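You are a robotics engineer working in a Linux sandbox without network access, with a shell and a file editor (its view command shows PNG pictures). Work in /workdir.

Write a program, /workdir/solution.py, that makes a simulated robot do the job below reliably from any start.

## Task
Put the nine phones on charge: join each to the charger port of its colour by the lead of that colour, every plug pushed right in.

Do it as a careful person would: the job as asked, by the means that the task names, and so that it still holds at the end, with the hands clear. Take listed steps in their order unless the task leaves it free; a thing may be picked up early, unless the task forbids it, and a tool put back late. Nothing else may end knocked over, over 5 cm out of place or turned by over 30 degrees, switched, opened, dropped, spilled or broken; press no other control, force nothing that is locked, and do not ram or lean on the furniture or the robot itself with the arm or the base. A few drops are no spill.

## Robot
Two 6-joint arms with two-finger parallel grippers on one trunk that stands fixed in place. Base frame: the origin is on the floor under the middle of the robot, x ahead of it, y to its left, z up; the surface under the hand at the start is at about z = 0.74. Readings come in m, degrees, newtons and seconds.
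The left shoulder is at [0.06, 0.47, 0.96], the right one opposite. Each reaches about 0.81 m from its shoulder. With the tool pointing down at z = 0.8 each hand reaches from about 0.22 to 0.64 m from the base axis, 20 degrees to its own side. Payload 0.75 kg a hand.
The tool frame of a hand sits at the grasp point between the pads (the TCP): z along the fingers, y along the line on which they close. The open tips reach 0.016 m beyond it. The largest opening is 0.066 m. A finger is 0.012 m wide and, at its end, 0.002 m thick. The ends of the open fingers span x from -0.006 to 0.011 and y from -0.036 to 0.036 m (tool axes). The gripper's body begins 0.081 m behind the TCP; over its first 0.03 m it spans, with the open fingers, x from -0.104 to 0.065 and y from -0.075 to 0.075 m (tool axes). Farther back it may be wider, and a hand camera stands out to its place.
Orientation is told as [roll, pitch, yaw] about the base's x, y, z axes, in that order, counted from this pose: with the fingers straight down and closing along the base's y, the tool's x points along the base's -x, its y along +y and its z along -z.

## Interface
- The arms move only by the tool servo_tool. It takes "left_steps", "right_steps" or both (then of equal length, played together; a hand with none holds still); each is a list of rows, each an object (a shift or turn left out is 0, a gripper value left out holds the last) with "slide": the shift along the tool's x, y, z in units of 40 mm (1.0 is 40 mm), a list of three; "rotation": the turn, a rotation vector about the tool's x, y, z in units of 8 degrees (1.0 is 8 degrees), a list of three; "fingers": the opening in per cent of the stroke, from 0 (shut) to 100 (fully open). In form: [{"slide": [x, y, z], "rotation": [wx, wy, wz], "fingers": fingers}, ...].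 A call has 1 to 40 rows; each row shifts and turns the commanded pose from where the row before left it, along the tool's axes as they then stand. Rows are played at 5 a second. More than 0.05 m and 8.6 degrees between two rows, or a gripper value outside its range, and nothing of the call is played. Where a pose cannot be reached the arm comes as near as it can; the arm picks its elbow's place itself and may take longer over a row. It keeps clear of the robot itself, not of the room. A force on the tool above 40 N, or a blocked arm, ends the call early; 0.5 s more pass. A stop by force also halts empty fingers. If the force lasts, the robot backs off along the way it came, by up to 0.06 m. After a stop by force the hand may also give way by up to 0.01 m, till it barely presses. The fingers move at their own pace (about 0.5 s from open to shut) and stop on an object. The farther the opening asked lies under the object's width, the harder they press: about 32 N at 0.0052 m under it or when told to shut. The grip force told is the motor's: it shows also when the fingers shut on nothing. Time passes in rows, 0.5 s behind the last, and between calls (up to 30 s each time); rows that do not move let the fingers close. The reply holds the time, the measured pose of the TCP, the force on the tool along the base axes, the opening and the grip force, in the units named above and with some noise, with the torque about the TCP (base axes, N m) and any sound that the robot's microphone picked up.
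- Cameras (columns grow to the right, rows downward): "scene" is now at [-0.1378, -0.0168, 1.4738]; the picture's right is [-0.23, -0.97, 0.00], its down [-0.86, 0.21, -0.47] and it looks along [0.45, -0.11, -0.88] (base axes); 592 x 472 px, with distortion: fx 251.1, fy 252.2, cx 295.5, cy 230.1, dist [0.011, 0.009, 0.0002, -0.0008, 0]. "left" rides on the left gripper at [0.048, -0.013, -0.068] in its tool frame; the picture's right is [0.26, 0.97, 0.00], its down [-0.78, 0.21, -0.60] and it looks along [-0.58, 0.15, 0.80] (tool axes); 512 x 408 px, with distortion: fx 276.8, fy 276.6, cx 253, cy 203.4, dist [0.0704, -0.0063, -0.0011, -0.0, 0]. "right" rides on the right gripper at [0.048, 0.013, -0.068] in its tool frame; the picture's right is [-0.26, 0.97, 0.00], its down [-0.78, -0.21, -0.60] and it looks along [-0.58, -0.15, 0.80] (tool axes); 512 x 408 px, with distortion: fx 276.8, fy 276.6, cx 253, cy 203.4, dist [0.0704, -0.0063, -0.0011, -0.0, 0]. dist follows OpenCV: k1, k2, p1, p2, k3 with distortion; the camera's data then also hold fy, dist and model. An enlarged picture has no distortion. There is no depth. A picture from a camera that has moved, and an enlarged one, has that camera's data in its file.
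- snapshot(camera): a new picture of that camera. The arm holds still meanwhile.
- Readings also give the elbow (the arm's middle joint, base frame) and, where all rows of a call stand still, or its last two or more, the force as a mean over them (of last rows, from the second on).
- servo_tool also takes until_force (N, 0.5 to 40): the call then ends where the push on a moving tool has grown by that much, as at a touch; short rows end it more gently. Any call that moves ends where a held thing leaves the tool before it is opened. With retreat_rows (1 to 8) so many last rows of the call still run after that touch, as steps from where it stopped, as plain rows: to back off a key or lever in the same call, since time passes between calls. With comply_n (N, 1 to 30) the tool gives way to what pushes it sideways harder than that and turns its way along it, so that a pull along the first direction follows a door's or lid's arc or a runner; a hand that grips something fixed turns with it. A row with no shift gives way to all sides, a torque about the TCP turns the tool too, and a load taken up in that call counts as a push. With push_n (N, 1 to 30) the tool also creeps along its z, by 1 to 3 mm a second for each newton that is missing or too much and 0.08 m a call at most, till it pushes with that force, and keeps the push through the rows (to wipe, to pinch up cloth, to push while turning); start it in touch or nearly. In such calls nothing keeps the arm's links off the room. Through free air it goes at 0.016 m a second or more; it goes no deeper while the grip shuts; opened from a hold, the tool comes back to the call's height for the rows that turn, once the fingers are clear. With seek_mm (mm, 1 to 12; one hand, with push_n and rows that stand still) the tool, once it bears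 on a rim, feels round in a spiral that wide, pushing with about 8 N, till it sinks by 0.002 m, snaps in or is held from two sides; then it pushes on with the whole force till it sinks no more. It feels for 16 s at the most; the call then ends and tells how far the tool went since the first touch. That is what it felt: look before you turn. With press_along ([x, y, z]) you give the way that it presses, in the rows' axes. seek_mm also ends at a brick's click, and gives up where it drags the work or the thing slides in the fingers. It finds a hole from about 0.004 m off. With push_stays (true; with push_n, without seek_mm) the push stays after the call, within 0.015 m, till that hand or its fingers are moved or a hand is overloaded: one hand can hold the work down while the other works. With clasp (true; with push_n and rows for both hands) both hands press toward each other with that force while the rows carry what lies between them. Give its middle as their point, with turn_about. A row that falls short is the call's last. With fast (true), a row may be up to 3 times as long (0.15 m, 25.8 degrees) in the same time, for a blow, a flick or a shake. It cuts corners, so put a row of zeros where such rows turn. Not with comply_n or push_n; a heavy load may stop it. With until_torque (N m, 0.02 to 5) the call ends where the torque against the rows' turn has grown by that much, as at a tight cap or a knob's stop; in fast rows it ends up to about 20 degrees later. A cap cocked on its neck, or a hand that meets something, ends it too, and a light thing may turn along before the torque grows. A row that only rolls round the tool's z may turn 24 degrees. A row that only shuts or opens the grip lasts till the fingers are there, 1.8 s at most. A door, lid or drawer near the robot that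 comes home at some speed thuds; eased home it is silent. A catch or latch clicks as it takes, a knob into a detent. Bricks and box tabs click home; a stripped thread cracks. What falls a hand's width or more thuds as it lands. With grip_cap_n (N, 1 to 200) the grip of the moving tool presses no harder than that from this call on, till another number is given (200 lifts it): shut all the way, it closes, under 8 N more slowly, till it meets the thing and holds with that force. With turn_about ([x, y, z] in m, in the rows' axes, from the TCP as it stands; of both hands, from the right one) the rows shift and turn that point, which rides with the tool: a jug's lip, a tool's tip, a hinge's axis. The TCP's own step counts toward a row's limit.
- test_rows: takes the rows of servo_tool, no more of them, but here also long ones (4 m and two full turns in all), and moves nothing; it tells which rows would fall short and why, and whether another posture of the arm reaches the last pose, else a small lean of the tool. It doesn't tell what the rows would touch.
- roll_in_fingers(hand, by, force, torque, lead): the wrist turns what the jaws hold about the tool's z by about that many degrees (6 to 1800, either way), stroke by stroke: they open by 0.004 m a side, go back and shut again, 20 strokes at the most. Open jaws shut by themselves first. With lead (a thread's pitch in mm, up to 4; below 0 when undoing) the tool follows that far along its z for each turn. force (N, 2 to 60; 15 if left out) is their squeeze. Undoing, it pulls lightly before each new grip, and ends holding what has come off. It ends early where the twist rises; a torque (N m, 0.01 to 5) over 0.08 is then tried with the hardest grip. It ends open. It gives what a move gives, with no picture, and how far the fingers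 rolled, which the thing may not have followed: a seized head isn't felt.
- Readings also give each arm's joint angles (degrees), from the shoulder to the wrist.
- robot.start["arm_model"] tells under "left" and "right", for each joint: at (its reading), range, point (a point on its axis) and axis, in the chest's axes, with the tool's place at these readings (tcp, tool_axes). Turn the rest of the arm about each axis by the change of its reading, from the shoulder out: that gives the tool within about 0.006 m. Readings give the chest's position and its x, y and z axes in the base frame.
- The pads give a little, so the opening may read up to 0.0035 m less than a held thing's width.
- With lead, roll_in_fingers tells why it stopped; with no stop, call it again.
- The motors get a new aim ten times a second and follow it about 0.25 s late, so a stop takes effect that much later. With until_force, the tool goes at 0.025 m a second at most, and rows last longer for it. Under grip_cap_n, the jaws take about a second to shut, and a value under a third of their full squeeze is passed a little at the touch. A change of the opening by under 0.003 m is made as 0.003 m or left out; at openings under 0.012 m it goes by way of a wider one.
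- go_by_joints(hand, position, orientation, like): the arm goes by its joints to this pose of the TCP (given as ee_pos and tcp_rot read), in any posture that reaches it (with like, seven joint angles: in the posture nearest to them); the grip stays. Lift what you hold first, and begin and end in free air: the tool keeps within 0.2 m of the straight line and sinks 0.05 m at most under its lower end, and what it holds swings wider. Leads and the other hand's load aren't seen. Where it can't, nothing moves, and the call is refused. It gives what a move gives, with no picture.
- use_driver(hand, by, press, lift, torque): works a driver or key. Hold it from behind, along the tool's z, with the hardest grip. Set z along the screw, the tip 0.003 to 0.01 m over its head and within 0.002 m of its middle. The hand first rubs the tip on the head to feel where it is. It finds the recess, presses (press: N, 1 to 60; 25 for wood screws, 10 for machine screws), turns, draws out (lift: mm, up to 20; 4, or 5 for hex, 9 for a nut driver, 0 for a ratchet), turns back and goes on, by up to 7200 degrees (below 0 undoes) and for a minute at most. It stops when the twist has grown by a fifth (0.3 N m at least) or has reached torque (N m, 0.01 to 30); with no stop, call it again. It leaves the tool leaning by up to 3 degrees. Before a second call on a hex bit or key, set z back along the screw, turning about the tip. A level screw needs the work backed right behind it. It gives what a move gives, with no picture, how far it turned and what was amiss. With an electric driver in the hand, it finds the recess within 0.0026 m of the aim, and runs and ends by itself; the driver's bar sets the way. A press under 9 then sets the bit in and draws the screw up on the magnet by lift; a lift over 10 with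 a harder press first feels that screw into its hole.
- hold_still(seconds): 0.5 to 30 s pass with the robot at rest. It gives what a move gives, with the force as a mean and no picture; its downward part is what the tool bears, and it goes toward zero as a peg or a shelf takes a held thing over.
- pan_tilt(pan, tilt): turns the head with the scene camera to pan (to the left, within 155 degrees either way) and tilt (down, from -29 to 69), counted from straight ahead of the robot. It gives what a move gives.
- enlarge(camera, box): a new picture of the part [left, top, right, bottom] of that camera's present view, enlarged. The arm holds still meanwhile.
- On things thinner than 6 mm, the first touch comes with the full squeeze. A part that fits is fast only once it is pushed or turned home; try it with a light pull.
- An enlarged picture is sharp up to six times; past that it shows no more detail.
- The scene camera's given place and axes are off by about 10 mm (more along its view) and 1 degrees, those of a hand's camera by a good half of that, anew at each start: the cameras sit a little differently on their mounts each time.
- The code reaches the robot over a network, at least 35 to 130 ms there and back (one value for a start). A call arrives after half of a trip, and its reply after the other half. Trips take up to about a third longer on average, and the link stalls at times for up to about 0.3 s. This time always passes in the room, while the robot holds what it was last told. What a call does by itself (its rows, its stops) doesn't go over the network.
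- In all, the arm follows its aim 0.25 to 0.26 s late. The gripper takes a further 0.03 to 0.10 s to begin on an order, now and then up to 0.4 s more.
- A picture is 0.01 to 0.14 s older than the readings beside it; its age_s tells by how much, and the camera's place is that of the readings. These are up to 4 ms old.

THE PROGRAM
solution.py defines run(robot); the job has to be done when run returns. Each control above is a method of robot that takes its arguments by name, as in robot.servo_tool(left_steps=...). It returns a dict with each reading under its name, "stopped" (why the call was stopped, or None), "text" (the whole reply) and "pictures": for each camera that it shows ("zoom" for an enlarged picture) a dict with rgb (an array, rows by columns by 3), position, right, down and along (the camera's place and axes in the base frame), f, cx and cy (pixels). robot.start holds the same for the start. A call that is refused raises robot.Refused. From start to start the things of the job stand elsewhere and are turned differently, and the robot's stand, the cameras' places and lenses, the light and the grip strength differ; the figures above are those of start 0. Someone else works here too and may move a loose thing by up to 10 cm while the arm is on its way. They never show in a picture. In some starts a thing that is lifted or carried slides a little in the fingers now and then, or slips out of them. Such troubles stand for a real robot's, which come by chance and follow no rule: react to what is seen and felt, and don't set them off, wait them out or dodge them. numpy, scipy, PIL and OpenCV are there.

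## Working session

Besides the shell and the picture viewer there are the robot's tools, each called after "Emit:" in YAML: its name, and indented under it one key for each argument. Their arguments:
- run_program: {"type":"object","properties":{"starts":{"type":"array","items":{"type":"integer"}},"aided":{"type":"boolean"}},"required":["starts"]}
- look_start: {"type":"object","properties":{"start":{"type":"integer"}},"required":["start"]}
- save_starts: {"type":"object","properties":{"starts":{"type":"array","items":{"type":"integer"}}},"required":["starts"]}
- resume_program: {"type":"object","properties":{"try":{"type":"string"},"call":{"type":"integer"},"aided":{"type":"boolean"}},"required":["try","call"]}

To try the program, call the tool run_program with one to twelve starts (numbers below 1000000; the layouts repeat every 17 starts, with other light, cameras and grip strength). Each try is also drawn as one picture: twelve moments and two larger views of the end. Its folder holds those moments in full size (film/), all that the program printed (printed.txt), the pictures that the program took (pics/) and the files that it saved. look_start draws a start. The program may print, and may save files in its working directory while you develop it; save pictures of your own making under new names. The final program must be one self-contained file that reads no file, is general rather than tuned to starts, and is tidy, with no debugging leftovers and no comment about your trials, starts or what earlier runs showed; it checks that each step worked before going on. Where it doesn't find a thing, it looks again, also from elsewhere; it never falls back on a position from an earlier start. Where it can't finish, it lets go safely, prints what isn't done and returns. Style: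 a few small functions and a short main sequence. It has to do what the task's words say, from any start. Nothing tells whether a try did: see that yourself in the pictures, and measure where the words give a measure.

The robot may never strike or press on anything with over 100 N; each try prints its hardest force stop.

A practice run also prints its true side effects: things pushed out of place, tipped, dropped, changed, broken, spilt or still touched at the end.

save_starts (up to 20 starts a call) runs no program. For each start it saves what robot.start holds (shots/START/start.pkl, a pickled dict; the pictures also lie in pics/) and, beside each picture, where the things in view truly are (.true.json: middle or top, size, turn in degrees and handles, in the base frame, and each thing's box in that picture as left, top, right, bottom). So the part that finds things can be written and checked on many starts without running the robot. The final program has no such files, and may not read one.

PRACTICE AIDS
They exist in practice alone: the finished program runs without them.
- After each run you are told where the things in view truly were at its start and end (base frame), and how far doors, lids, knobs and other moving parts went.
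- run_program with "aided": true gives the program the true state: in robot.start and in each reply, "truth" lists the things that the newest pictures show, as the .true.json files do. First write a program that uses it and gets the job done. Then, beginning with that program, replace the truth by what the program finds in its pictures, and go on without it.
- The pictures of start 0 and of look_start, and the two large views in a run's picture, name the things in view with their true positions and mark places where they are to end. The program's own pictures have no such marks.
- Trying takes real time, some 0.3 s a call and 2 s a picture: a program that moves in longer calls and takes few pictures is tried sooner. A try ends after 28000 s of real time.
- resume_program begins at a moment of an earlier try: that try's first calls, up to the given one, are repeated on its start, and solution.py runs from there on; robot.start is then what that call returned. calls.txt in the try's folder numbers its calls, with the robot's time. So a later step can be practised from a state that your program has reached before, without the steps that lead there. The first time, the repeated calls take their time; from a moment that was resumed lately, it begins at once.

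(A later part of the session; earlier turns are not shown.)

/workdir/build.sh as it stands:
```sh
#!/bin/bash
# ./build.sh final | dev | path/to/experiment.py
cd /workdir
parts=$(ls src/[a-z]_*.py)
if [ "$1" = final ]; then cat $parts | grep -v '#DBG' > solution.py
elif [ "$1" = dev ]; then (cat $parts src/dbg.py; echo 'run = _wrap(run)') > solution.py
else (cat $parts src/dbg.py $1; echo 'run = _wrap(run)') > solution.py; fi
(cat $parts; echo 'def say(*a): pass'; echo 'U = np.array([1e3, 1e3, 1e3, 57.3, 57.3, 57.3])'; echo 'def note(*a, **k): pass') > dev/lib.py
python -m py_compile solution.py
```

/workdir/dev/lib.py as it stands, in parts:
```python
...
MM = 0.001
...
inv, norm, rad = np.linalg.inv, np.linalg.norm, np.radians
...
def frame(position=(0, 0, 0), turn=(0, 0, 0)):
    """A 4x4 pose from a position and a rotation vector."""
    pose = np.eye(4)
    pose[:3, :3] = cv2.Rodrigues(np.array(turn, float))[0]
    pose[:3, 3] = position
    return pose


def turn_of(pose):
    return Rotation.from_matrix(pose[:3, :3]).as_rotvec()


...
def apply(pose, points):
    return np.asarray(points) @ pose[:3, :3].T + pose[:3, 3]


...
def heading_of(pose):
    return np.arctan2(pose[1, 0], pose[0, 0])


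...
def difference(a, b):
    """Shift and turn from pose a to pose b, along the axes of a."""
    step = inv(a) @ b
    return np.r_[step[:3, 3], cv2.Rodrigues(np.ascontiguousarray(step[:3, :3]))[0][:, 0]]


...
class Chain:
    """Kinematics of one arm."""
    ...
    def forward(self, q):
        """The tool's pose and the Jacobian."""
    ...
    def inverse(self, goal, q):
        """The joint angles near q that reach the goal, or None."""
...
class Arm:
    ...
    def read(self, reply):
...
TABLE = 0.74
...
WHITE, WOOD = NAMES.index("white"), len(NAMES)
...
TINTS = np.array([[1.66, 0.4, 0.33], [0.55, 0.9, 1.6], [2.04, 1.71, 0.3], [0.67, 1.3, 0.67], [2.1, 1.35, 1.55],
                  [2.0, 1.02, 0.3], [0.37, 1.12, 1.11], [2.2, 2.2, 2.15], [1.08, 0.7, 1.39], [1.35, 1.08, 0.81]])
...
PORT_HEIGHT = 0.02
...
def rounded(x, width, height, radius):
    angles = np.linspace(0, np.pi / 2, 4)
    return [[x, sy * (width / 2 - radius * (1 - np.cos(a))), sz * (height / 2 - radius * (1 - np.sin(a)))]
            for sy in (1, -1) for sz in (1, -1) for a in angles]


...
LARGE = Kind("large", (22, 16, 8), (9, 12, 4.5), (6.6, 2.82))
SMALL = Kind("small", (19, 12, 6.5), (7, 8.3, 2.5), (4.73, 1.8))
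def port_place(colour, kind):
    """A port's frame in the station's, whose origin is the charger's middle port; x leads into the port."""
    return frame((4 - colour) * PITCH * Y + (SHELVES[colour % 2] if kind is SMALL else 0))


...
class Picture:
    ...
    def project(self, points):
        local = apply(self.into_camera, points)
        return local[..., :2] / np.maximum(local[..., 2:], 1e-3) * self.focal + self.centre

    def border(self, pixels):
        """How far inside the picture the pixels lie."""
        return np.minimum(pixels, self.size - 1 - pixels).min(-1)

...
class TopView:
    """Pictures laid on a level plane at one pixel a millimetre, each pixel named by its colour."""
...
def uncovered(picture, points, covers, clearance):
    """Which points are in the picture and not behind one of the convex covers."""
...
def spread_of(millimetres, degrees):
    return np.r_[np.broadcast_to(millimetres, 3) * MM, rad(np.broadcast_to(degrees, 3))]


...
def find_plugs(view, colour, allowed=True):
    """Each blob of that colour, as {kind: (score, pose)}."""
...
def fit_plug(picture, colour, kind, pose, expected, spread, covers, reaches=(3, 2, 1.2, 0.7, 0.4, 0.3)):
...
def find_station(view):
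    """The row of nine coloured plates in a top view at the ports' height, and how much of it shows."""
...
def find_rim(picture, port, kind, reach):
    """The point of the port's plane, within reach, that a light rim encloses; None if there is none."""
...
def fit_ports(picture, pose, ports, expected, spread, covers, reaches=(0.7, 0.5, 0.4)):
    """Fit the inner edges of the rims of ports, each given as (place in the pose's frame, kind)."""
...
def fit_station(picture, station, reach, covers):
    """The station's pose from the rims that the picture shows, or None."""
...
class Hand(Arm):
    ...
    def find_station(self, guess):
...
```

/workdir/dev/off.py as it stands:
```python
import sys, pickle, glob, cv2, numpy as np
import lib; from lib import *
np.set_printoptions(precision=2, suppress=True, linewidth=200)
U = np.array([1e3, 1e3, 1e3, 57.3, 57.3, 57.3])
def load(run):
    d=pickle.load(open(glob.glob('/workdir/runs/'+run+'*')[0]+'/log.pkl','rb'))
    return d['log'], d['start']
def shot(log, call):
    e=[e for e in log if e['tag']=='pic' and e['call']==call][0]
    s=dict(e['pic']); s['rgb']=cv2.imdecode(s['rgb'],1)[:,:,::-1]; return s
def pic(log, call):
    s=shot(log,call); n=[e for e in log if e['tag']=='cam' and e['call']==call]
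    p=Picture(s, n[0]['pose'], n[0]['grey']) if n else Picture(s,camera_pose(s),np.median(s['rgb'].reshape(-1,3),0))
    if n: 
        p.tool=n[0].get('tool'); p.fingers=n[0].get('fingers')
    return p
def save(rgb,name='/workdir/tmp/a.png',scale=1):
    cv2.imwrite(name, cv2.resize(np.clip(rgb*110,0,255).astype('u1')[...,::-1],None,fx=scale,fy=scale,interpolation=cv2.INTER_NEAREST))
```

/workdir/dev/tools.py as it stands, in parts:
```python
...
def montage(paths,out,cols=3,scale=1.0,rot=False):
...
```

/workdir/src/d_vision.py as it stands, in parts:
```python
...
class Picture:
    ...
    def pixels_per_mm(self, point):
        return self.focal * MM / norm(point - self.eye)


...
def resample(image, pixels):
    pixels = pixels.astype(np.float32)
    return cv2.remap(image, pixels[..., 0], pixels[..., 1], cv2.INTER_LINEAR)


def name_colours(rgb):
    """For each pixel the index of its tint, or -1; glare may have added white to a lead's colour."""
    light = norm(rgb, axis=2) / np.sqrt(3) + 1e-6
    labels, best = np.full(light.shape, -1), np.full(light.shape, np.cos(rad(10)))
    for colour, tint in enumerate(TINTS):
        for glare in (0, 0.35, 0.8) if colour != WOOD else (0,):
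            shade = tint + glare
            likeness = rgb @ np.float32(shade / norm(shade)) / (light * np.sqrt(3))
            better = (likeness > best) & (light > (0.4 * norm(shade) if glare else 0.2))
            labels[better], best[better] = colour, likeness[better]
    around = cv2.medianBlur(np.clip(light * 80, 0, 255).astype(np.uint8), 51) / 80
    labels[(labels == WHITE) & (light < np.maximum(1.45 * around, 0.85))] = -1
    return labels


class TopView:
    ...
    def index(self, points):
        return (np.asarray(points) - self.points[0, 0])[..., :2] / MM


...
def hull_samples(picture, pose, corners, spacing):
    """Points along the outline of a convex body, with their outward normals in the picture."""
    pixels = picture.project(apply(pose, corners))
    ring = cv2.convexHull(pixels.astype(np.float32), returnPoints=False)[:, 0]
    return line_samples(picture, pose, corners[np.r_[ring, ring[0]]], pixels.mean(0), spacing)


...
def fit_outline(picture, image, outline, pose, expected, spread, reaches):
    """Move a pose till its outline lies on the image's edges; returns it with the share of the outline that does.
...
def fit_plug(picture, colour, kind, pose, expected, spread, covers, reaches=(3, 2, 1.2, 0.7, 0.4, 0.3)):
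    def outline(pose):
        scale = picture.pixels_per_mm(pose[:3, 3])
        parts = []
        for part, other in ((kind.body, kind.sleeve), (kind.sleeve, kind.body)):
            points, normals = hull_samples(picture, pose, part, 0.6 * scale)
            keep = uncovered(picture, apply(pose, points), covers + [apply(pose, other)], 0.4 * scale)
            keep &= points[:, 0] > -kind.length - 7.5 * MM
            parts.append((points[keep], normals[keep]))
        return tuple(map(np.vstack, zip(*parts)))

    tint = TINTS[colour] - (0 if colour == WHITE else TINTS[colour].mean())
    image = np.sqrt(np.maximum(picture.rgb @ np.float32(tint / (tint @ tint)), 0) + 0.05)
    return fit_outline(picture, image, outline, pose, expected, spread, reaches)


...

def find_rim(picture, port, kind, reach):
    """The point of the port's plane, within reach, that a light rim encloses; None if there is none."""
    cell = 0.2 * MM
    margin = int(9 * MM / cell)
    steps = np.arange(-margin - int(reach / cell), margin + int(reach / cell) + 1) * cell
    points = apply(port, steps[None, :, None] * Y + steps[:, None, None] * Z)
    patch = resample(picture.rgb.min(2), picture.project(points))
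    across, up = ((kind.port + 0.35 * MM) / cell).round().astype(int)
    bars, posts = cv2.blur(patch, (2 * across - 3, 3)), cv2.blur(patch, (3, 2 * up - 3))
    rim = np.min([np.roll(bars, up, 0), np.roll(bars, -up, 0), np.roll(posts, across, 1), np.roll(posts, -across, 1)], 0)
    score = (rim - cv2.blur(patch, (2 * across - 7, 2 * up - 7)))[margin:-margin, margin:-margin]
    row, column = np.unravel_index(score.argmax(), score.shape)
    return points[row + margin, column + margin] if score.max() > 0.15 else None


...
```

```bash
cd /workdir/dev; cat > a5.py <<'EOF'
from off import *
import pickle
out={}
for s in (1,2,3,5):
    log,st=load('019_start%d'%s)
    S=[e['pose'] for e in log if e['tag']=='station'][0]
    for e in log:
        if e['tag']=='view':
            full,zoom=pic(log,e['call']-1),pic(log,e['call'])
            share,rough=find_station(TopView([full],S[:2,3]-(.08,.3),S[:2,3]+(.08,.3),TABLE+PORT_HEIGHT))
            pose=fit_station(zoom,rough,0.016,zoom.fingers)
            obs=[]
            if pose is not None:
                for c in range(9):
                    for kind in (LARGE,SMALL):
                        pl=port_place(c,kind); P=pose@pl
                        if uncovered(zoom,P[None,:3,3],zoom.fingers,25)[0] and zoom.border(zoom.project(P[:3,3]))>25:
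                            m=find_rim(zoom,P,kind,0.003)
                            if m is None: continue
                            P[:3,3]=m
                            Q,sh=fit_ports(zoom,P,[(np.eye(4),kind)],P,spread_of(2,.3),zoom.fingers)
                            if sh>.6: obs.append((pl[:3,3],apply(inv(zoom.pose),Q[:3,3])))
            print(s,e['side'],round(share,2),rough[:3,3]*1e3,None if pose is None else np.r_[pose[:3,3],turn_of(pose)]*U,len(obs))
            out.setdefault((s,e['side']),[]).append(dict(kind='view',q=e['q'],obs=obs,cam=inv(zoom.tool)@zoom.pose,tool=zoom.tool,pose=pose))
        if e['tag']=='plug':
            p=pic(log,e['call']); m=apply(e['guess'],LARGE.middle)
            best=(0,None)
            for b in find_plugs(TopView([p],m[:2]-.07,m[:2]+.07,.744),e['colour']):
                sc,P=b[LARGE]
                Q,sh=fit_plug(p,e['colour'],LARGE,P,P,spread_of(15,(6,6,10)),p.fingers)
                if sh>best[0]: best=sh,Q
            if best[0]>.6:
                Q=best[1]; print('   plug',e['colour'],round(best[0],2),np.r_[apply(Q,LARGE.middle),turn_of(Q)]*U)
                out[s,e['side']].append(dict(kind='plug',q=e['q'],colour=e['colour'],local=inv(p.pose)@Q,cam=inv(p.tool)@p.pose,tool=p.tool))
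            else: print('   plug',e['colour'],'fail',best[0])
    out[s]=st
pickle.dump(out,open('../tmp/cal.pkl','wb'))
EOF
python a5.py
```

```text
1 left 0.51 [490.  47. 760.] [481.8   47.8  759.26  -2.63   2.93   5.63] 6
1 left 0.3 [506.  28. 760.] None 0
1 left 0.43 [493.  49. 760.] None 0
1 left 0.47 [509.  54. 760.] [491.88  56.14 762.6   -2.39   2.48   6.55] 7
1 left 0.5 [487.  24. 760.] None 0
1 left 0.7 [481.  51. 760.] [474.89  50.95 753.86  -2.12   3.65   5.34] 6
1 left 0.49 [502.  48. 760.] None 0
1 left 0.66 [480.  50. 760.] [472.88  48.5  755.02  -2.14   3.87   5.3 ] 5
1 left 0.61 [483.  41. 760.] None 0
1 left 0.51 [492.  47. 760.] None 0
   plug 0 1.0 [330.89 265.95 742.99  -1.11   4.3    4.59]
   plug 0 1.0 [341.18 249.47 752.54  -5.91   3.99   3.15]
   plug 0 0.99 [319.44 260.48 740.02   0.36   5.46   4.89]
   plug 2 1.0 [388.25 457.34 745.95  -2.57   2.53  16.17]
   plug 2 1.0 [405.42 446.83 755.47  -5.65   0.82  14.36]
2 left 0.44 [431. -20. 760.] None 0
2 left 0.23 [539. -52. 760.] None 0
2 left 0.33 [442. -15. 760.] None 0
2 left 0.34 [446. -18. 760.] None 0
2 left 0.45 [437. -32. 760.] None 0
2 left 0.57 [427. -17. 760.] [424.37 -18.2  762.33  -2.15   1.67   1.74] 2
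2 left 0.64 [437. -20. 760.] [431.45 -17.35 769.19  -2.21   1.38   2.6 ] 4
2 left 0.47 [445. -14. 760.] [490.67  -3.79 739.38  -1.11   3.27   3.01] 0
2 left 0.73 [426. -23. 760.] [422.21 -23.13 765.54  -2.44   2.32   1.44] 3
2 left 0.45 [433. -21. 760.] None 0
   plug 0 0.99 [320.7  300.25 750.2   -1.54   3.07 -24.59]
   plug 0 0.99 [320.55 300.16 750.18  -1.66   3.1  -24.27]
   plug 2 1.0 [ 397.36  334.82  744.23   -1.83   -0.87 -168.78]
   plug 2 fail 0
   plug 2 fail 0
2 right 0.41 [450.  -5. 760.] None 0
2 right 0.3 [454.  -3. 760.] [443.05 -12.25 779.09   2.82  -1.09  -3.94] 4
2 right 0.35 [458. -20. 760.] None 0
2 right 0.31 [486. -10. 760.] None 0
2 right 0.52 [452.  -3. 760.] [438.9   -8.52 767.72   1.97  -2.56  -3.91] 4
2 right 0.54 [434. -11. 760.] [430.04 -11.31 764.91   1.69  -1.13  -4.59] 3
2 right 0.53 [444.  -1. 760.] None 0
2 right 0.44 [441.  -9. 760.] None 0
2 right 0.67 [439.  -8. 760.] [427.12  -9.31 768.08   3.22  -0.38  -3.27] 2
2 right 0.42 [443.  -9. 760.] None 0
   plug 1 1.0 [ 570.02 -287.52  751.4     1.74    2.09   13.85]
   plug 1 0.98 [ 565.97 -287.04  743.47   -1.68   -0.88   13.71]
   plug 1 0.97 [ 570.94 -287.51  749.86    4.17    1.79   14.94]
   plug 4 0.99 [ 292.95 -169.72  749.24    2.36    4.54   17.52]
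   plug 4 0.96 [ 293.91 -170.79  744.46   -1.16    0.13   16.91]
   plug 4 0.96 [ 305.51 -171.73  752.26    4.57    2.86   18.04]
3 left 0.42 [477.  29. 760.] [476.09  27.91 762.29   1.84  -3.61  -4.83] 3
3 left 0.22 [484.  16. 760.] None 0
3 left 0.34 [520.  36. 760.] [489.67  32.21 755.2    5.21  -2.4   -1.31] 4
3 left 0.38 [489.  21. 760.] None 0
3 left 0.53 [492.  33. 760.] None 0
3 left 0.55 [486.  28. 760.] [483.48  26.34 765.77   2.76  -3.36  -3.6 ] 4
3 left 0.74 [487.  23. 760.] [477.6   25.96 760.68   3.16  -2.72  -3.66] 5
3 left 0.54 [493.  29. 760.] [485.16  28.17 767.32   3.01  -3.18  -3.26] 6
3 left 0.52 [488.  31. 760.] [485.45  29.08 763.92   2.61  -3.57  -3.69] 5
3 left 0.43 [476.  30. 760.] [472.68  28.92 764.71   0.47  -4.35  -6.16] 3
   plug 0 0.98 [434.17 209.74 749.6    2.76   1.02  -5.98]
   plug 0 0.95 [423.32 208.88 743.37  -1.12   2.25  -8.32]
   plug 0 1.0 [439.37 214.4  751.33   4.21   1.31  -4.44]
   plug 2 1.0 [444.24 409.03 748.07   3.13   3.19 -16.83]
   plug 2 1.0 [443.25 410.05 747.47   2.94   3.02 -17.28]
   plug 2 fail 0
3 right 0.57 [492.  23. 760.] [485.3   20.93 755.25   0.77   0.83  -1.91] 5
3 right 0.34 [520.  40. 760.] None 0
3 right 0.46 [497.  18. 760.] None 0
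3 right 0.46 [501.  19. 760.] [488.64  17.3  758.55   0.81   1.3   -2.06] 7
3 right 0.58 [492.  32. 760.] None 0
3 right 0.71 [487.  21. 760.] [483.23  20.39 754.47   0.88   1.54  -1.28] 7
3 right 0.68 [504.  28. 760.] None 0
3 right 0.68 [488.  23. 760.] [483.85  21.75 755.87   0.35   1.32  -1.6 ] 5
3 right 0.64 [485.  25. 760.] [482.13  27.87 755.57   1.27   0.34  -0.91] 5
3 right 0.57 [494.  23. 760.] [484.11  21.41 756.35   1.03   0.64  -1.59] 5
   plug 1 0.99 [ 505.49 -283.32  739.6     0.71    4.85  -24.46]
   plug 1 0.99 [ 499.64 -280.84  736.29   -2.27    4.92  -23.36]
   plug 1 1.0 [ 514.21 -277.61  743.35    2.82    3.06  -22.86]
   plug 4 0.94 [ 349.56 -152.94  745.49   -0.66    4.05   31.04]
   plug 4 0.98 [ 344.58 -158.05  739.     -3.24    1.9    31.84]
   plug 4 0.97 [ 351.4  -142.04  749.      2.6     3.9    33.58]
5 left 0.36 [495. -63. 760.] [493.35 -63.7  764.37  -0.32  -0.84   3.68] 3
5 left 0.19 [528. -82. 760.] None 0
5 left 0.3 [518. -59. 760.] None 0
5 left 0.31 [509. -69. 760.] None 0
5 left 0.44 [501. -71. 760.] None 0
5 left 0.53 [499. -66. 760.] [487.49 -64.85 763.26  -0.65  -0.81   3.36] 5
5 left 0.54 [490. -67. 760.] [488.07 -66.39 765.13  -1.09  -0.12   3.09] 6
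5 left 0.52 [500. -68. 760.] None 0
5 left 0.52 [490. -66. 760.] [484.87 -66.05 762.57  -0.5   -0.34   3.1 ] 5
5 left 0.4 [495. -64. 760.] [492.35 -64.64 764.65  -0.48  -0.66   3.48] 4
   plug 0 1.0 [361.86 123.98 745.61  -1.15   2.02  26.17]
   plug 0 0.98 [365.03 122.56 745.69  -4.12   2.19  24.87]
   plug 0 0.97 [359.09 122.99 745.19   1.88   1.68  27.1 ]
   plug 2 0.99 [385.94 364.8  747.7    0.25   3.57 -25.34]
   plug 2 fail 0
   plug 2 fail 0
5 right 0.41 [491. -58. 760.] None 0
5 right 0.38 [478. -66. 760.] [478.58 -68.07 763.69  -1.08  -2.52   0.95] 4
5 right 0.33 [525. -75. 760.] None 0
5 right 0.32 [512. -49. 760.] None 0
5 right 0.54 [500. -66. 760.] None 0
5 right 0.51 [486. -62. 760.] [480.69 -61.66 769.13   0.03  -2.72   1.76] 4
5 right 0.59 [480. -59. 760.] [474.19 -60.97 768.02  -0.02  -2.21   1.77] 5
5 right 0.51 [491. -61. 760.] [479.94 -61.52 768.56   0.08  -2.49   1.73] 4
5 right 0.69 [493. -64. 760.] [484.28 -64.92 768.58  -0.4   -2.98   0.92] 4
5 right 0.41 [499. -57. 760.] None 0
   plug 1 1.0 [ 487.4  -315.79  749.86   -0.51    1.34    9.62]
   plug 1 0.99 [ 494.67 -322.12  748.8    -4.72   -0.42    8.18]
   plug 1 0.99 [ 486.47 -324.99  743.93    1.12    2.13    9.96]
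   plug 4 0.91 [ 396.47 -310.6   751.23    1.26    3.22  -36.86]
   plug 4 0.95 [ 400.37 -320.69  746.65   -4.66   -0.06  -37.35]
   plug 4 0.95 [ 392.4  -309.19  749.47    3.54    1.16  -34.26]
```

```bash
cd /workdir/dev; python - <<'EOF'
from off import *
from tools import montage
ims=[]
for s in (2,3,5):
    log,st=load('019_start%d'%s)
    for e in log:
        if e['tag']=='plug' and e['colour']==2:
            p=pic(log,e['call']); m=apply(e['guess'],LARGE.middle)
            print(s,e['call'],np.degrees(heading_of(e['guess'])), np.degrees(e['q']))
            v=TopView([p],m[:2]-.07,m[:2]+.07,.744)
            print([{k.name:(round(s,2),round(np.degrees(heading_of(q)))) for k,(s,q) in b.items()} for b in find_plugs(v,2)])
            ims.append(np.clip(p.rgb[::-1,::-1,::-1]*110,0,255).astype('u1'))
montage(ims,'../tmp/a.png',5,.55)
EOF
```

```text
2 60 6.000000000000001 [ 51.08  12.68 157.9   -7.07 -38.04  51.01]
[{'large': (0.72, -162), 'small': (0.87, 6)}]
2 62 6.000000000000001 [   8.15   26.33  116.34  100.31  -71.23 -150.2 ]
[]
2 65 6.000000000000001 [   9.75   17.84  148.53   53.43 -104.61   -9.07]
[]
3 62 -12.0 [ 10.77   2.03 144.64 -22.68   3.46  23.87]
[{'large': (0.9, -18), 'small': (0.66, -12)}]
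3 64 -12.0 [  7.03   1.98 144.6  -27.41   1.13  22.83]
[{'large': (0.65, 150), 'small': (0.84, -18)}, {'large': (0.92, -18), 'small': (0.68, 6)}]
3 66 -12.0 [ 16.65  21.01 116.04  95.65  44.22  -5.16]
[]
5 62 -29.999999999999996 [ 20.26  -1.3  146.83  -7.64   4.66   8.46]
[{'large': (0.89, -24), 'small': (0.66, 174)}]
5 64 -29.999999999999996 [  -1.38   -1.82  150.53 -174.84   24.35  131.55]
[]
5 66 -29.999999999999996 [  -1.59   -2.84  150.51 -175.61   20.43  132.2 ]
[]
```

```bash
cd /workdir/dev; cat > a6.py <<'EOF'
from off import *
from scipy.optimize import least_squares
D=pickle.load(open('../tmp/cal.pkl','rb'))
T={1:{0:(.336,.243,-92),2:(.392,.438,-81)},2:{0:(.319,.299,-118),2:(.384,.359,-84),1:(.567,-.292,-72),4:(.302,-.179,-69)},
3:{0:(.43,.214,-92),2:(.445,.414,-103),1:(.508,-.273,-111),4:(.345,-.145,-55)},5:{0:(.36,.121,-67),2:(.385,.364,-119),1:(.489,-.324,-82),4:(.394,-.317,-128)}}
def grav(ch,q):
    P,J=ch.forward(q); return J[2]
for model in ('tool','joints','both'):
  print(model)
  for key,V in D.items():
    if not isinstance(key,tuple): continue
    s,side=key; ch=Chain(D[s],side)
    def cam(v,x):
        P=v['tool']@inv(ch.forward(v['q'])[0])@ch.forward(v['q']+x[:6])[0]
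        return P@frame(x[6:9],x[9:12])@v['cam']
    st0=[v['pose'] for v in V if v.get('pose') is not None and len(v['obs'])>3][-1]
    def res(x,split=False):
        S=frame(np.r_[x[12:14],.76],x[14]*Z); a=[];b=[]
        for v in V:
            C=inv(cam(v,x))
            if v['kind']=='view' and len(v['obs'])>2:
                for pl,loc in v['obs']:
                    p=apply(C@S,pl); a.append((p/p[2]*loc[2]-loc)[:2]*1e3)
            elif v['kind']=='plug' and abs(v['q'][4])>rad(8):
                t=T[s][v['colour']]; P=frame((t[0],t[1],.744),rad(t[2]+90)*Z)
                d=difference(P,inv(C)@v['local']@frame(LARGE.middle))*U
                if abs(d[5])<30: b.append(d)
        if split: return np.array(a),np.array(b)
        sj=np.full(6,3.) if model!='tool' else np.full(6,.001); stl=np.r_[[3.]*3,[3.]*3] if model!='joints' else np.r_[[2.]*3,[.5]*3]
        return np.r_[np.ravel(a)/.7,(np.array(b)*W).ravel(),np.degrees(x[:6])/sj,x[6:12]*U/stl]
    for W in (0,1):
        x0=np.zeros(15); x0[12:14]=st0[:2,3]
        r=least_squares(res,x0,loss='soft_l1',x_scale=.01); a,b=res(r.x,True); x=r.x
        print(key,W,'rim med',np.median(norm(a,axis=1)).round(2),'plug rms',np.sqrt((b**2).mean(0)),'dq',np.degrees(x[:6]),'E',x[6:12]*U,'S',x[12:]*[1e3,1e3,57.3])
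EOF
python a6.py
```

```text
tool
(1, 'left') 0 rim med 2.57 plug rms [24.43 30.37 12.81  6.61  5.91  5.32] dq [-0. -0. -0. -0. -0. -0.] E [ 22.41   1.18 -12.86  -7.79  -3.23   5.28] S [449.01  70.26  -2.52]
(1, 'left') 1 rim med 3.33 plug rms [5.71 4.49 7.4  6.19 4.09 3.24] dq [-0. -0. -0. -0. -0. -0.] E [  8.88 -23.61   1.72  -3.43  -5.51   5.34] S [469.74  33.68  -1.48]
(2, 'left') 0 rim med 2.37 plug rms nan dq [-0.  0.  0. -0. -0. -0.] E [ 1.19 -1.81  1.96 -4.51 -1.77  6.41] S [435.8  -13.89  -9.  ]
(2, 'left') 1 rim med 2.37 plug rms nan dq [-0.  0.  0. -0. -0. -0.] E [ 1.19 -1.81  1.96 -4.51 -1.77  6.41] S [435.8  -13.89  -9.  ]
(2, 'right') 0 rim med 0.68 plug rms [ 4.11 10.64  1.86  3.76  3.66  2.35] dq [-0.  0.  0. -0.  0. -0.] E [ 2.6  12.25  4.62  2.89  0.48 -8.05] S [415.17  -4.92   5.2 ]
(2, 'right') 1 rim med 1.23 plug rms [4.39 5.19 1.88 3.19 3.05 3.36] dq [-0.  0.  0. -0.  0. -0.] E [ 3.58  2.73  3.08  1.43  0.24 -8.49] S [414.99 -11.16   5.7 ]
(3, 'left') 0 rim med 1.36 plug rms [ 7.22 15.27  5.17  3.11  4.4   3.33] dq [ 0.  0. -0.  0. -0.  0.] E [ 8.29 28.77  5.7   4.64  0.69 -3.77] S [482.07  47.11   0.47]
(3, 'left') 1 rim med 1.39 plug rms [2.05 7.23 5.18 2.28 2.95 2.93] dq [ 0. -0. -0.  0. -0.  0.] E [ 9.89 15.16  5.06  2.42 -0.07 -3.21] S [480.44  38.88  -0.83]
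(3, 'right') 0 rim med 1.16 plug rms [19.38 16.71  6.75  3.59  3.89  3.23] dq [-0. -0. -0. -0.  0. -0.] E [ 16.79  31.92 -14.46   2.9   -0.68  -1.11] S [461.17  44.9    0.43]
(3, 'right') 1 rim med 0.99 plug rms [3.28 1.41 3.98 3.92 2.34 2.33] dq [-0. -0. -0. -0. -0. -0.] E [ 7.   11.47 -3.9   1.2  -2.33 -1.3 ] S [477.75  30.06  -0.26]
(5, 'left') 0 rim med 0.39 plug rms [1.96 3.38 0.68 2.85 2.23 1.55] dq [ 0.  0.  0. -0. -0. -0.] E [ 3.06 -8.77  0.75 -1.61 -0.    2.82] S [479.99 -70.78  -0.29]
(5, 'left') 1 rim med 0.58 plug rms [0.57 1.05 0.33 2.59 2.11 1.28] dq [ 0.  0.  0. -0.  0. -0.] E [ 3.26 -4.46  0.29 -0.85 -0.03  2.84] S [480.94 -68.47  -0.04]
(5, 'right') 0 rim med 1.38 plug rms [4.64 7.95 3.88 3.06 4.16 3.15] dq [ 0.  0.  0.  0.  0. -0.] E [ -2.63 -18.77   9.16  -3.71   1.4    0.3 ] S [487.78 -72.41   0.09]
(5, 'right') 1 rim med 2.43 plug rms [1.48 3.23 2.65 2.23 3.31 1.63] dq [ 0. -0. -0.  0.  0.  0.] E [-0.18 -9.18  5.26 -1.14  1.36  0.97] S [485.79 -69.02  -0.2 ]
joints
(1, 'left') 0 rim med 0.19 plug rms [ 4.26 10.73  1.09  1.49  2.79  0.94] dq [ 0.61  1.16 -0.49 -6.69 -0.48  0.56] E [ 0.44  0.03  1.49  0.03  0.7  -0.02] S [490.19  43.9    0.93]/workdir/dev/a6.py:34: RuntimeWarning: Mean of empty slice.
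  print(key,W,'rim med',np.median(norm(a,axis=1)).round(2),'plug rms',np.sqrt((b**2).mean(0)),'dq',np.degrees(x[:6]),'E',x[6:12]*U,'S',x[12:]*[1e3,1e3,57.3])
numpy/_core/_methods.py:144: RuntimeWarning: invalid value encountered in scalar divide
  ret = ret.dtype.type(ret / rcount)
Traceback (most recent call last):
  File "/workdir/dev/a6.py", line 33, in <module>
    r=least_squares(res,x0,loss='soft_l1',x_scale=.01); a,b=res(r.x,True); x=r.x
ValueError: could not broadcast input array from shape (72,) into shape (90,)
```

```bash
cd /workdir/dev; sed -i 's/if abs(d\[5\])<30: b.append(d)/b.append(d)/; s/and abs(v\[.q.\]\[4\])>rad(8):/and not (s==2 and side=="left" and v["colour"]==2):/; s/for model in (.tool.,.joints.,.both.)/for model in ("joints",)/' a6.py; python a6.py
```

```text
joints
(1, 'left') 0 rim med 0.19 plug rms [ 4.26 10.73  1.09  1.49  2.79  0.94] dq [ 0.61  1.16 -0.49 -6.69 -0.48  0.56] E [ 0.44  0.03  1.49  0.03  0.7  -0.02] S [490.19  43.9    0.93]
(1, 'left') 1 rim med 0.2 plug rms [1.24 0.73 0.92 1.41 2.63 1.23] dq [ 2.29  1.15 -0.73 -6.48 -0.65  0.33] E [ 0.92 -0.93  1.65 -0.58  0.9  -0.01] S [477.45  29.48  -0.89]
(2, 'left') 0 rim med 0.13 plug rms [5.15 4.87 0.08 0.42 3.62 1.13] dq [-0.04  0.79  0.3  -3.61  0.2   0.54] E [ 0.16  0.06  0.13 -0.01 -0.03 -0.01] S [434.56 -10.98   0.67]
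(2, 'left') 1 rim med 0.11 plug rms [0.07 0.16 0.08 0.18 2.94 0.17] dq [ 0.72  1.26 -0.38 -3.58  0.03  0.04] E [ 0.39 -0.03  1.09 -0.19 -0.38 -0.  ] S [430.16 -19.91  -0.58]
(2, 'right') 0 rim med 0.15 plug rms [8.27 2.76 2.57 3.01 3.3  1.59] dq [-0.2   0.48  0.16 -1.46  1.69 -2.14] E [ 2.77  0.05  0.08 -0.02  0.35 -0.05] S [426.26 -25.23  -0.97]
(2, 'right') 1 rim med 0.48 plug rms [1.94 2.99 1.75 2.12 2.83 0.8 ] dq [-0.23 -0.47  0.54 -1.29  0.61 -3.67] E [ 0.56  1.76  6.72 -0.09  1.09 -0.07] S [429.78 -17.04  -0.17]
(3, 'left') 0 rim med 0.23 plug rms [1.52 1.42 2.19 1.57 2.76 0.9 ] dq [-0.69 -0.05  0.42  3.08 -1.03  1.66] E [ 2.28  0.85 -0.3  -0.1   0.09 -0.04] S [478.19  29.66  -0.28]
(3, 'left') 1 rim med 0.23 plug rms [0.67 0.34 1.33 1.79 2.15 0.94] dq [-0.84 -0.23  0.28  2.9  -0.87  1.58] E [ 4.77  1.4   2.51  0.04 -0.37 -0.04] S [480.45  30.39  -0.12]
(3, 'right') 0 rim med 0.21 plug rms [ 9.07 15.29  2.22  2.44  2.92  2.62] dq [-0.83  0.81 -0.51 -3.45  0.05  1.42] E [ 3.74  0.67 -3.23 -0.3   0.37  0.03] S [498.25  13.58  -2.04]
(3, 'right') 1 rim med 0.24 plug rms [0.98 1.17 2.18 2.47 2.77 0.99] dq [ 1.35  0.81 -0.79 -3.43  0.22  1.25] E [ 5.03  0.67 -2.5  -0.24  0.38  0.03] S [479.83  30.46   0.22]
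(5, 'left') 0 rim med 0.19 plug rms [4.34 2.17 1.54 1.77 2.81 1.19] dq [-0.26  0.11  0.35 -0.69 -0.6  -2.27] E [ 0.81 -0.5   0.51  0.12  0.54  0.05] S [485.35 -64.86   0.36]
(5, 'left') 1 rim med 0.14 plug rms [0.31 0.3  1.32 1.81 2.73 0.93] dq [ 0.44  0.19  0.17 -0.78 -0.39 -2.37] E [ 1.06 -0.17  0.48  0.22  0.47  0.05] S [479.29 -69.62  -0.52]
(5, 'right') 0 rim med 0.15 plug rms [5.59 3.64 1.35 2.8  3.18 1.32] dq [-0.11  0.51 -0.43  2.27  1.08 -1.21] E [ 1.68 -0.19  0.67 -0.18  0.56 -0.03] S [471.48 -65.24   1.34]
(5, 'right') 1 rim med 0.23 plug rms [1.06 0.65 1.57 2.94 2.81 1.15] dq [-0.76  0.76 -1.07  2.08  1.4  -1.16] E [ 2.64 -0.95  2.   -0.15  0.36 -0.03] S [479.15 -69.33   0.72]
```

```bash
cd /workdir
python - <<'EOF'
p='src/d_vision.py'; s=open(p).read()
s=s[:s.index("def find_rim(")]+'''def find_port(picture, colour, kind, port, reach):
    """The middle of the dark hole in that colour which lies within reach in the port's plane, or None."""
    cell, margin = 0.25 * MM, 44
    steps = np.arange(-margin - int(reach / cell), margin + int(reach / cell) + 1) * cell
    points = apply(port, steps[None, :, None] * Y + steps[:, None, None] * Z)
    patch = resample(picture.rgb, picture.project(points))
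    across, up = (kind.port / cell).round().astype(int)
    paint = np.minimum(tinted(patch, colour), 1)
    bars, posts = cv2.blur(paint, (2 * across + 1, 5)), cv2.blur(paint, (5, 2 * up + 1))
    around = np.min([np.roll(bars, k * (up + 6), 0) for k in (1, -1)] + [np.roll(posts, k * (across + 7), 1) for k in (1, -1)], 0)
    inside = cv2.blur(patch.max(2) / TINTS[colour].max(), (2 * across - 1, 2 * up - 1))
    score, points = ((around - inside) / (around.clip(0) + 0.15))[margin:-margin, margin:-margin], points[margin:-margin, margin:-margin]
    best = points[np.unravel_index(score.argmax(), score.shape)]
    weight = np.maximum(score - 0.6 * score.max(), 0) * (norm(points - best, axis=2) < 3 * MM)
    find_port.score = score.max() #DBG
    return np.tensordot(weight, points) / weight.sum() if score.max() > 0.2 else None


def fit_port(picture, kind, pose, expected, spread, covers):
    """Fit the inner edge of a port's rim."""
    def outline(pose):
        scale = picture.pixels_per_mm(pose[:3, 3])
        points, normals = hull_samples(picture, pose, np.array(rounded(0, *2 * kind.port, 0)), max(3, 0.5 * scale))
        keep = uncovered(picture, apply(pose, points), covers, 0.7 * scale)
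        return points[keep], normals[keep]

    return fit_outline(picture, -picture.rgb.min(2), outline, pose, expected, spread, (1, 0.7, 0.5, 0.4))
'''
s=s.replace('''    tint = TINTS[colour] - (0 if colour == WHITE else TINTS[colour].mean())
    image = np.sqrt(np.maximum(picture.rgb @ np.float32(tint / (tint @ tint)), 0) + 0.05)
''','''    image = np.sqrt(np.maximum(tinted(picture.rgb, colour), 0) + 0.05)
''')
s=s.replace('''def name_colours(rgb):''','''def tinted(rgb, colour):
    """How much of that colour each pixel has: 1 for the plain colour, 0 for grey or, with white, for black."""
    if colour == WHITE:
        return rgb.min(2) / np.float32(TINTS[WHITE].min())
    hue = TINTS[colour] - TINTS[colour].mean()
    other = np.cross(hue, np.ones(3) / np.sqrt(3))
    return (rgb @ np.float32(hue) - np.abs(rgb @ np.float32(other))) / np.float32(hue @ hue)


def name_colours(rgb):''')
open(p,'w').write(s)
EOF
./build.sh dev/e11.py; cd dev; cat > a7.py <<'EOF'
from off import *
from scipy.optimize import least_squares
from tools import montage
ims=[]
for s in (1,2,3,5):
    log,st=load('019_start%d'%s)
    S=[e['pose'] for e in log if e['tag']=='station'][0]
    for side in ('left','right'):
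        ch=Chain(st,side); V=[]
        for e in log:
            if e['tag']=='view' and e['side']==side:
                p=pic(log,e['call']); obs=[]; im=np.clip(p.rgb[...,::-1]*110,0,255).astype('u1')
                for c in range(9):
                    for kind in (LARGE,SMALL):
                        pl=port_place(c,kind); P=S@pl
                        if p.border(p.project(P[:3,3]))>-40:
                            m=find_port(p,c,kind,P,0.03)
                            if m is not None:
                                obs.append((pl[:3,3],apply(inv(p.pose),m),find_port.score,c,kind.name))
                                cv2.drawMarker(im,tuple(p.project(m).astype(int)),(0,255,0) if kind is LARGE else (255,255,0),0,12,2)
                V.append((ch.inverse(p.tool,e['q']),inv(p.tool)@p.pose,obs))
                if s==int(sys.argv[1]) and side=='left': ims.append(im[::-1,::-1].copy())
        if not V: continue
        def res(x,W=V):
            St=frame(np.r_[x[6:8],.76],x[8]*Z); a=[]
            for q,seat,obs in W:
                C=inv(ch.forward(q+x[:6])[0]@seat)
                for pl,loc,*_ in obs:
                    p=apply(C@St,pl); a.append((p/p[2]*loc[2]-loc)[:2]*1e3)
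            return np.array(a)
        for sub in ([0,1,2,3,4,5,6,7,8],[0],[0,6],[2,4,6],[1,2,7]):
            W=[V[k] for k in sub if k<len(V)]
            x=np.r_[np.zeros(6),S[:2,3],0]; x0=x.copy()
            for sc in (10,3,.7):
                f=lambda x: np.r_[res(x,W).ravel()/sc,(x-x0)/np.r_[rad([.7,.7,.7,3.5,2,3]),.03,.03,rad(1)]]
                x=least_squares(lambda x:(lambda r:np.r_[np.sign(r[:-9])*np.sqrt(np.log1p(r[:-9]**2)),r[-9:]])(f(x)),x,x_scale=.01).x
            a=norm(res(x),axis=1)
            print(s,side,sub,'n',len(a),'out',(a>4).sum(),'pct',np.percentile(a,[50,80]),'dq',np.degrees(x[:6]),x[6:]*[1e3,1e3,57.3])
            if len(sub)>5:
                O=[o for v in V for o in v[2]]
                print('    in', np.percentile([o[2] for o,r in zip(O,a) if r<2],[5,50]),'bad',[(round(float(o[2]),2),o[3],o[4][0],round(r)) for o,r in zip(O,a) if r>2])
montage(ims,'../tmp/a.png',5,.6)
EOF
python a7.py 1
```

```text
1 left [0, 1, 2, 3, 4, 5, 6, 7, 8] n 52 out 0 pct [0.63 1.09] dq [ 0.49  1.27 -0.25 -6.37 -0.49  0.43] [488.11  46.41   0.78]
    in [0.29 0.47] bad [(0.46, 0, 'l', 2), (0.34, 0, 's', 2), (0.36, 1, 'l', 2)]
1 left [0] n 52 out 27 pct [4.   7.15] dq [ 0.18  0.14  0.09 -3.97 -0.26 -2.61] [481.89  45.7    0.21]
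1 left [0, 6] n 52 out 0 pct [1.46 1.99] dq [ 0.19  0.87  0.4  -6.51 -0.96 -0.28] [487.03  48.05   0.17]
1 left [2, 4, 6] n 52 out 0 pct [1.63 2.33] dq [-0.12  0.99  0.27 -6.39 -1.08 -1.24] [488.82  48.87  -0.49]
1 left [1, 2, 7] n 52 out 1 pct [0.75 2.54] dq [ 0.38  1.    0.49 -6.96 -1.52  0.57] [488.12  45.28   0.56]
2 left [0, 1, 2, 3, 4, 5, 6, 7, 8] n 7 out 6 pct [26.42 32.95] dq [-0.16 -0.21 -0.2   0.28 -0.11 -0.36] [454.36 -29.92  -0.1 ]
    in [0.58 0.58] bad [(0.58, 0, 's', 5), (0.39, 0, 'l', 31), (0.4, 2, 'l', 33), (0.37, 0, 'l', 26), (0.48, 5, 's', 7), (0.28, 0, 'l', 34)]
2 left [0] n 7 out 7 pct [21.47 23.22] dq [0. 0. 0. 0. 0. 0.] [464. -13.   0.]
2 left [0, 6] n 7 out 6 pct [29.69 35.32] dq [-0.11 -0.07 -0.05 -0.28  0.17  0.3 ] [449.8  -23.91  -0.01]
2 left [2, 4, 6] n 7 out 5 pct [15.25 18.81] dq [-0.29 -0.62 -0.43  3.34  0.75  3.65] [462.58 -23.32  -0.49]
2 left [1, 2, 7] n 7 out 6 pct [21.97 25.62] dq [ 0.08 -0.39 -0.49  4.61 -2.53 -2.2 ] [466.05 -30.08   0.28]
2 right [0, 1, 2, 3, 4, 5, 6, 7, 8] n 12 out 0 pct [0.43 1.  ] dq [ 0.02  0.8   0.25 -1.6   1.45 -2.75] [424.16 -23.24  -0.31]
    in [0.28 0.52] bad []
2 right [0] n 12 out 8 pct [ 8.32 15.54] dq [ 0.   -0.09 -0.09 -0.98 -0.22 -0.07] [458.1  -17.27  -0.02]
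2 right [0, 6] n 12 out 7 pct [ 6.53 12.19] dq [-0.    0.13  0.05 -1.28  0.15 -0.89] [449.92 -18.28  -0.07]
2 right [2, 4, 6] n 12 out 0 pct [1.26 2.27] dq [-0.15  0.87  0.52 -1.87  1.47 -1.04] [422.5  -30.05   0.07]
2 right [1, 2, 7] n 12 out 0 pct [0.86 1.44] dq [-0.11  0.64  0.59 -1.78  0.78 -2.89] [425.61 -22.55  -0.05]
3 left [0, 1, 2, 3, 4, 5, 6, 7, 8] n 45 out 0 pct [0.51 1.  ] dq [-0.56  0.54 -0.12  2.88 -0.9   1.47] [479.34  26.71  -0.99]
    in [0.31 0.5 ] bad []
3 left [0] n 45 out 6 pct [1.09 3.69] dq [-0.13  0.06  0.06  3.48 -0.02  2.1 ] [476.92  28.58  -0.12]
3 left [0, 6] n 45 out 0 pct [1.71 2.11] dq [-0.24  0.38  0.03  3.64 -1.18  1.4 ] [476.67  22.23  -0.28]
3 left [2, 4, 6] n 45 out 0 pct [0.85 1.38] dq [-0.55  0.54 -0.21  3.11 -1.    1.09] [480.03  24.4   -0.97]
3 left [1, 2, 7] n 45 out 0 pct [1.31 2.27] dq [-0.78  0.27  0.55  2.53 -1.93  1.05] [480.28  26.74  -1.45]
3 right [0, 1, 2, 3, 4, 5, 6, 7, 8] n 51 out 0 pct [0.69 2.65] dq [ 0.55  0.81 -0.35 -3.42 -0.13  1.66] [490.22  22.95  -0.85]
    in [0.26 0.5 ] bad [(0.48, 8, 'l', 3), (0.42, 8, 's', 3), (0.36, 6, 'l', 4), (0.66, 7, 'l', 3), (0.63, 7, 's', 4), (0.27, 8, 'l', 3), (0.45, 8, 's', 3), (0.45, 5, 'l', 2), (0.43, 3, 'l', 3), (0.64, 4, 'l', 3), (0.58, 4, 's', 3), (0.62, 5, 'l', 3)]
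3 right [0] n 51 out 17 pct [3.6  5.51] dq [ 0.12 -0.1  -0.09 -1.74 -0.23 -0.87] [487.58  24.01  -0.  ]
3 right [0, 6] n 51 out 14 pct [2.38 4.77] dq [-0.19  0.9   0.09 -4.16 -1.5   0.07] [492.62  24.18   0.68]
3 right [2, 4, 6] n 51 out 2 pct [1.86 2.86] dq [ 0.12  0.25  0.67 -2.9  -0.54 -0.35] [485.24  18.76   0.01]
3 right [1, 2, 7] n 51 out 13 pct [1.97 4.8 ] dq [ 0.31  0.73  0.61 -4.29 -2.11  1.44] [492.67  26.13  -0.35]
5 left [0, 1, 2, 3, 4, 5, 6, 7, 8] n 27 out 0 pct [0.57 0.8 ] dq [-0.09  0.2   0.5  -0.61 -0.34 -2.31] [482.78 -62.95  -0.02]
    in [0.23 0.4 ] bad []
5 left [0] n 27 out 0 pct [1.18 2.43] dq [ 0.04  0.32  0.2  -0.45  0.29 -2.  ] [482.54 -61.27   0.22]
5 left [0, 6] n 27 out 0 pct [1.45 2.04] dq [ 0.08  0.41  0.18 -0.15 -0.75 -2.5 ] [482.43 -68.28   0.37]
5 left [2, 4, 6] n 27 out 0 pct [0.77 1.21] dq [ 0.13  0.35  0.22 -0.45 -0.45 -2.14] [482.69 -66.97   0.46]
5 left [1, 2, 7] n 27 out 0 pct [0.93 2.12] dq [-0.15  0.41  0.63 -1.29 -1.15 -2.03] [484.89 -64.23  -0.16]
5 right [0, 1, 2, 3, 4, 5, 6, 7, 8] n 31 out 0 pct [0.6  1.18] dq [-0.43  0.75 -0.31  2.3   1.27 -0.93] [473.62 -69.8    0.69]
    in [0.21 0.45] bad [(0.56, 8, 's', 2)]
5 right [0] n 31 out 0 pct [1.42 2.12] dq [-0.06  0.4   0.25  2.16  0.31  0.01] [475.13 -65.26  -0.09]
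5 right [0, 6] n 31 out 0 pct [1.42 2.12] dq [-0.06  0.4   0.25  2.16  0.31  0.01] [475.13 -65.26  -0.09]
5 right [2, 4, 6] n 31 out 5 pct [2.37 3.61] dq [-0.09  0.5   0.3   1.6   0.36  0.27] [477.67 -68.8    0.02]
5 right [1, 2, 7] n 31 out 1 pct [1.37 2.3 ] dq [-0.73  0.35  0.41  2.19  0.21 -1.82] [474.56 -70.19   1.31]
```

```bash
cd /workdir; ls runs/018_start0 runs/018_start0/film; tail -n1 runs/019_start*/log.txt; python -c "
import cv2; print(cv2.imread('runs/018_start0/film.png').shape, cv2.imread('runs/018_start0/film/'+sorted(__import__('os').listdir('runs/018_start0/film'))[0]).shape)"
```

```text
runs/018_start0:
calls.txt
film
film.png
log.pkl
log.txt
pics
printed.txt
solution.py

runs/018_start0/film:
00_0s.png
01_6s.png
02_13s.png
03_19s.png
04_25s.png
05_33s.png
06_44s.png
07_49s.png
08_54s.png
09_63s.png
10_73s.png
11_75s.png
==> runs/019_start1/log.txt <==
65 real 65 cpu 3

==> runs/019_start2/log.txt <==
121 real 135 cpu 5

==> runs/019_start3/log.txt <==
121 real 136 cpu 5

==> runs/019_start5/log.txt <==
121 real 130 cpu 6
(1000, 1280, 3) (400, 640, 3)
```

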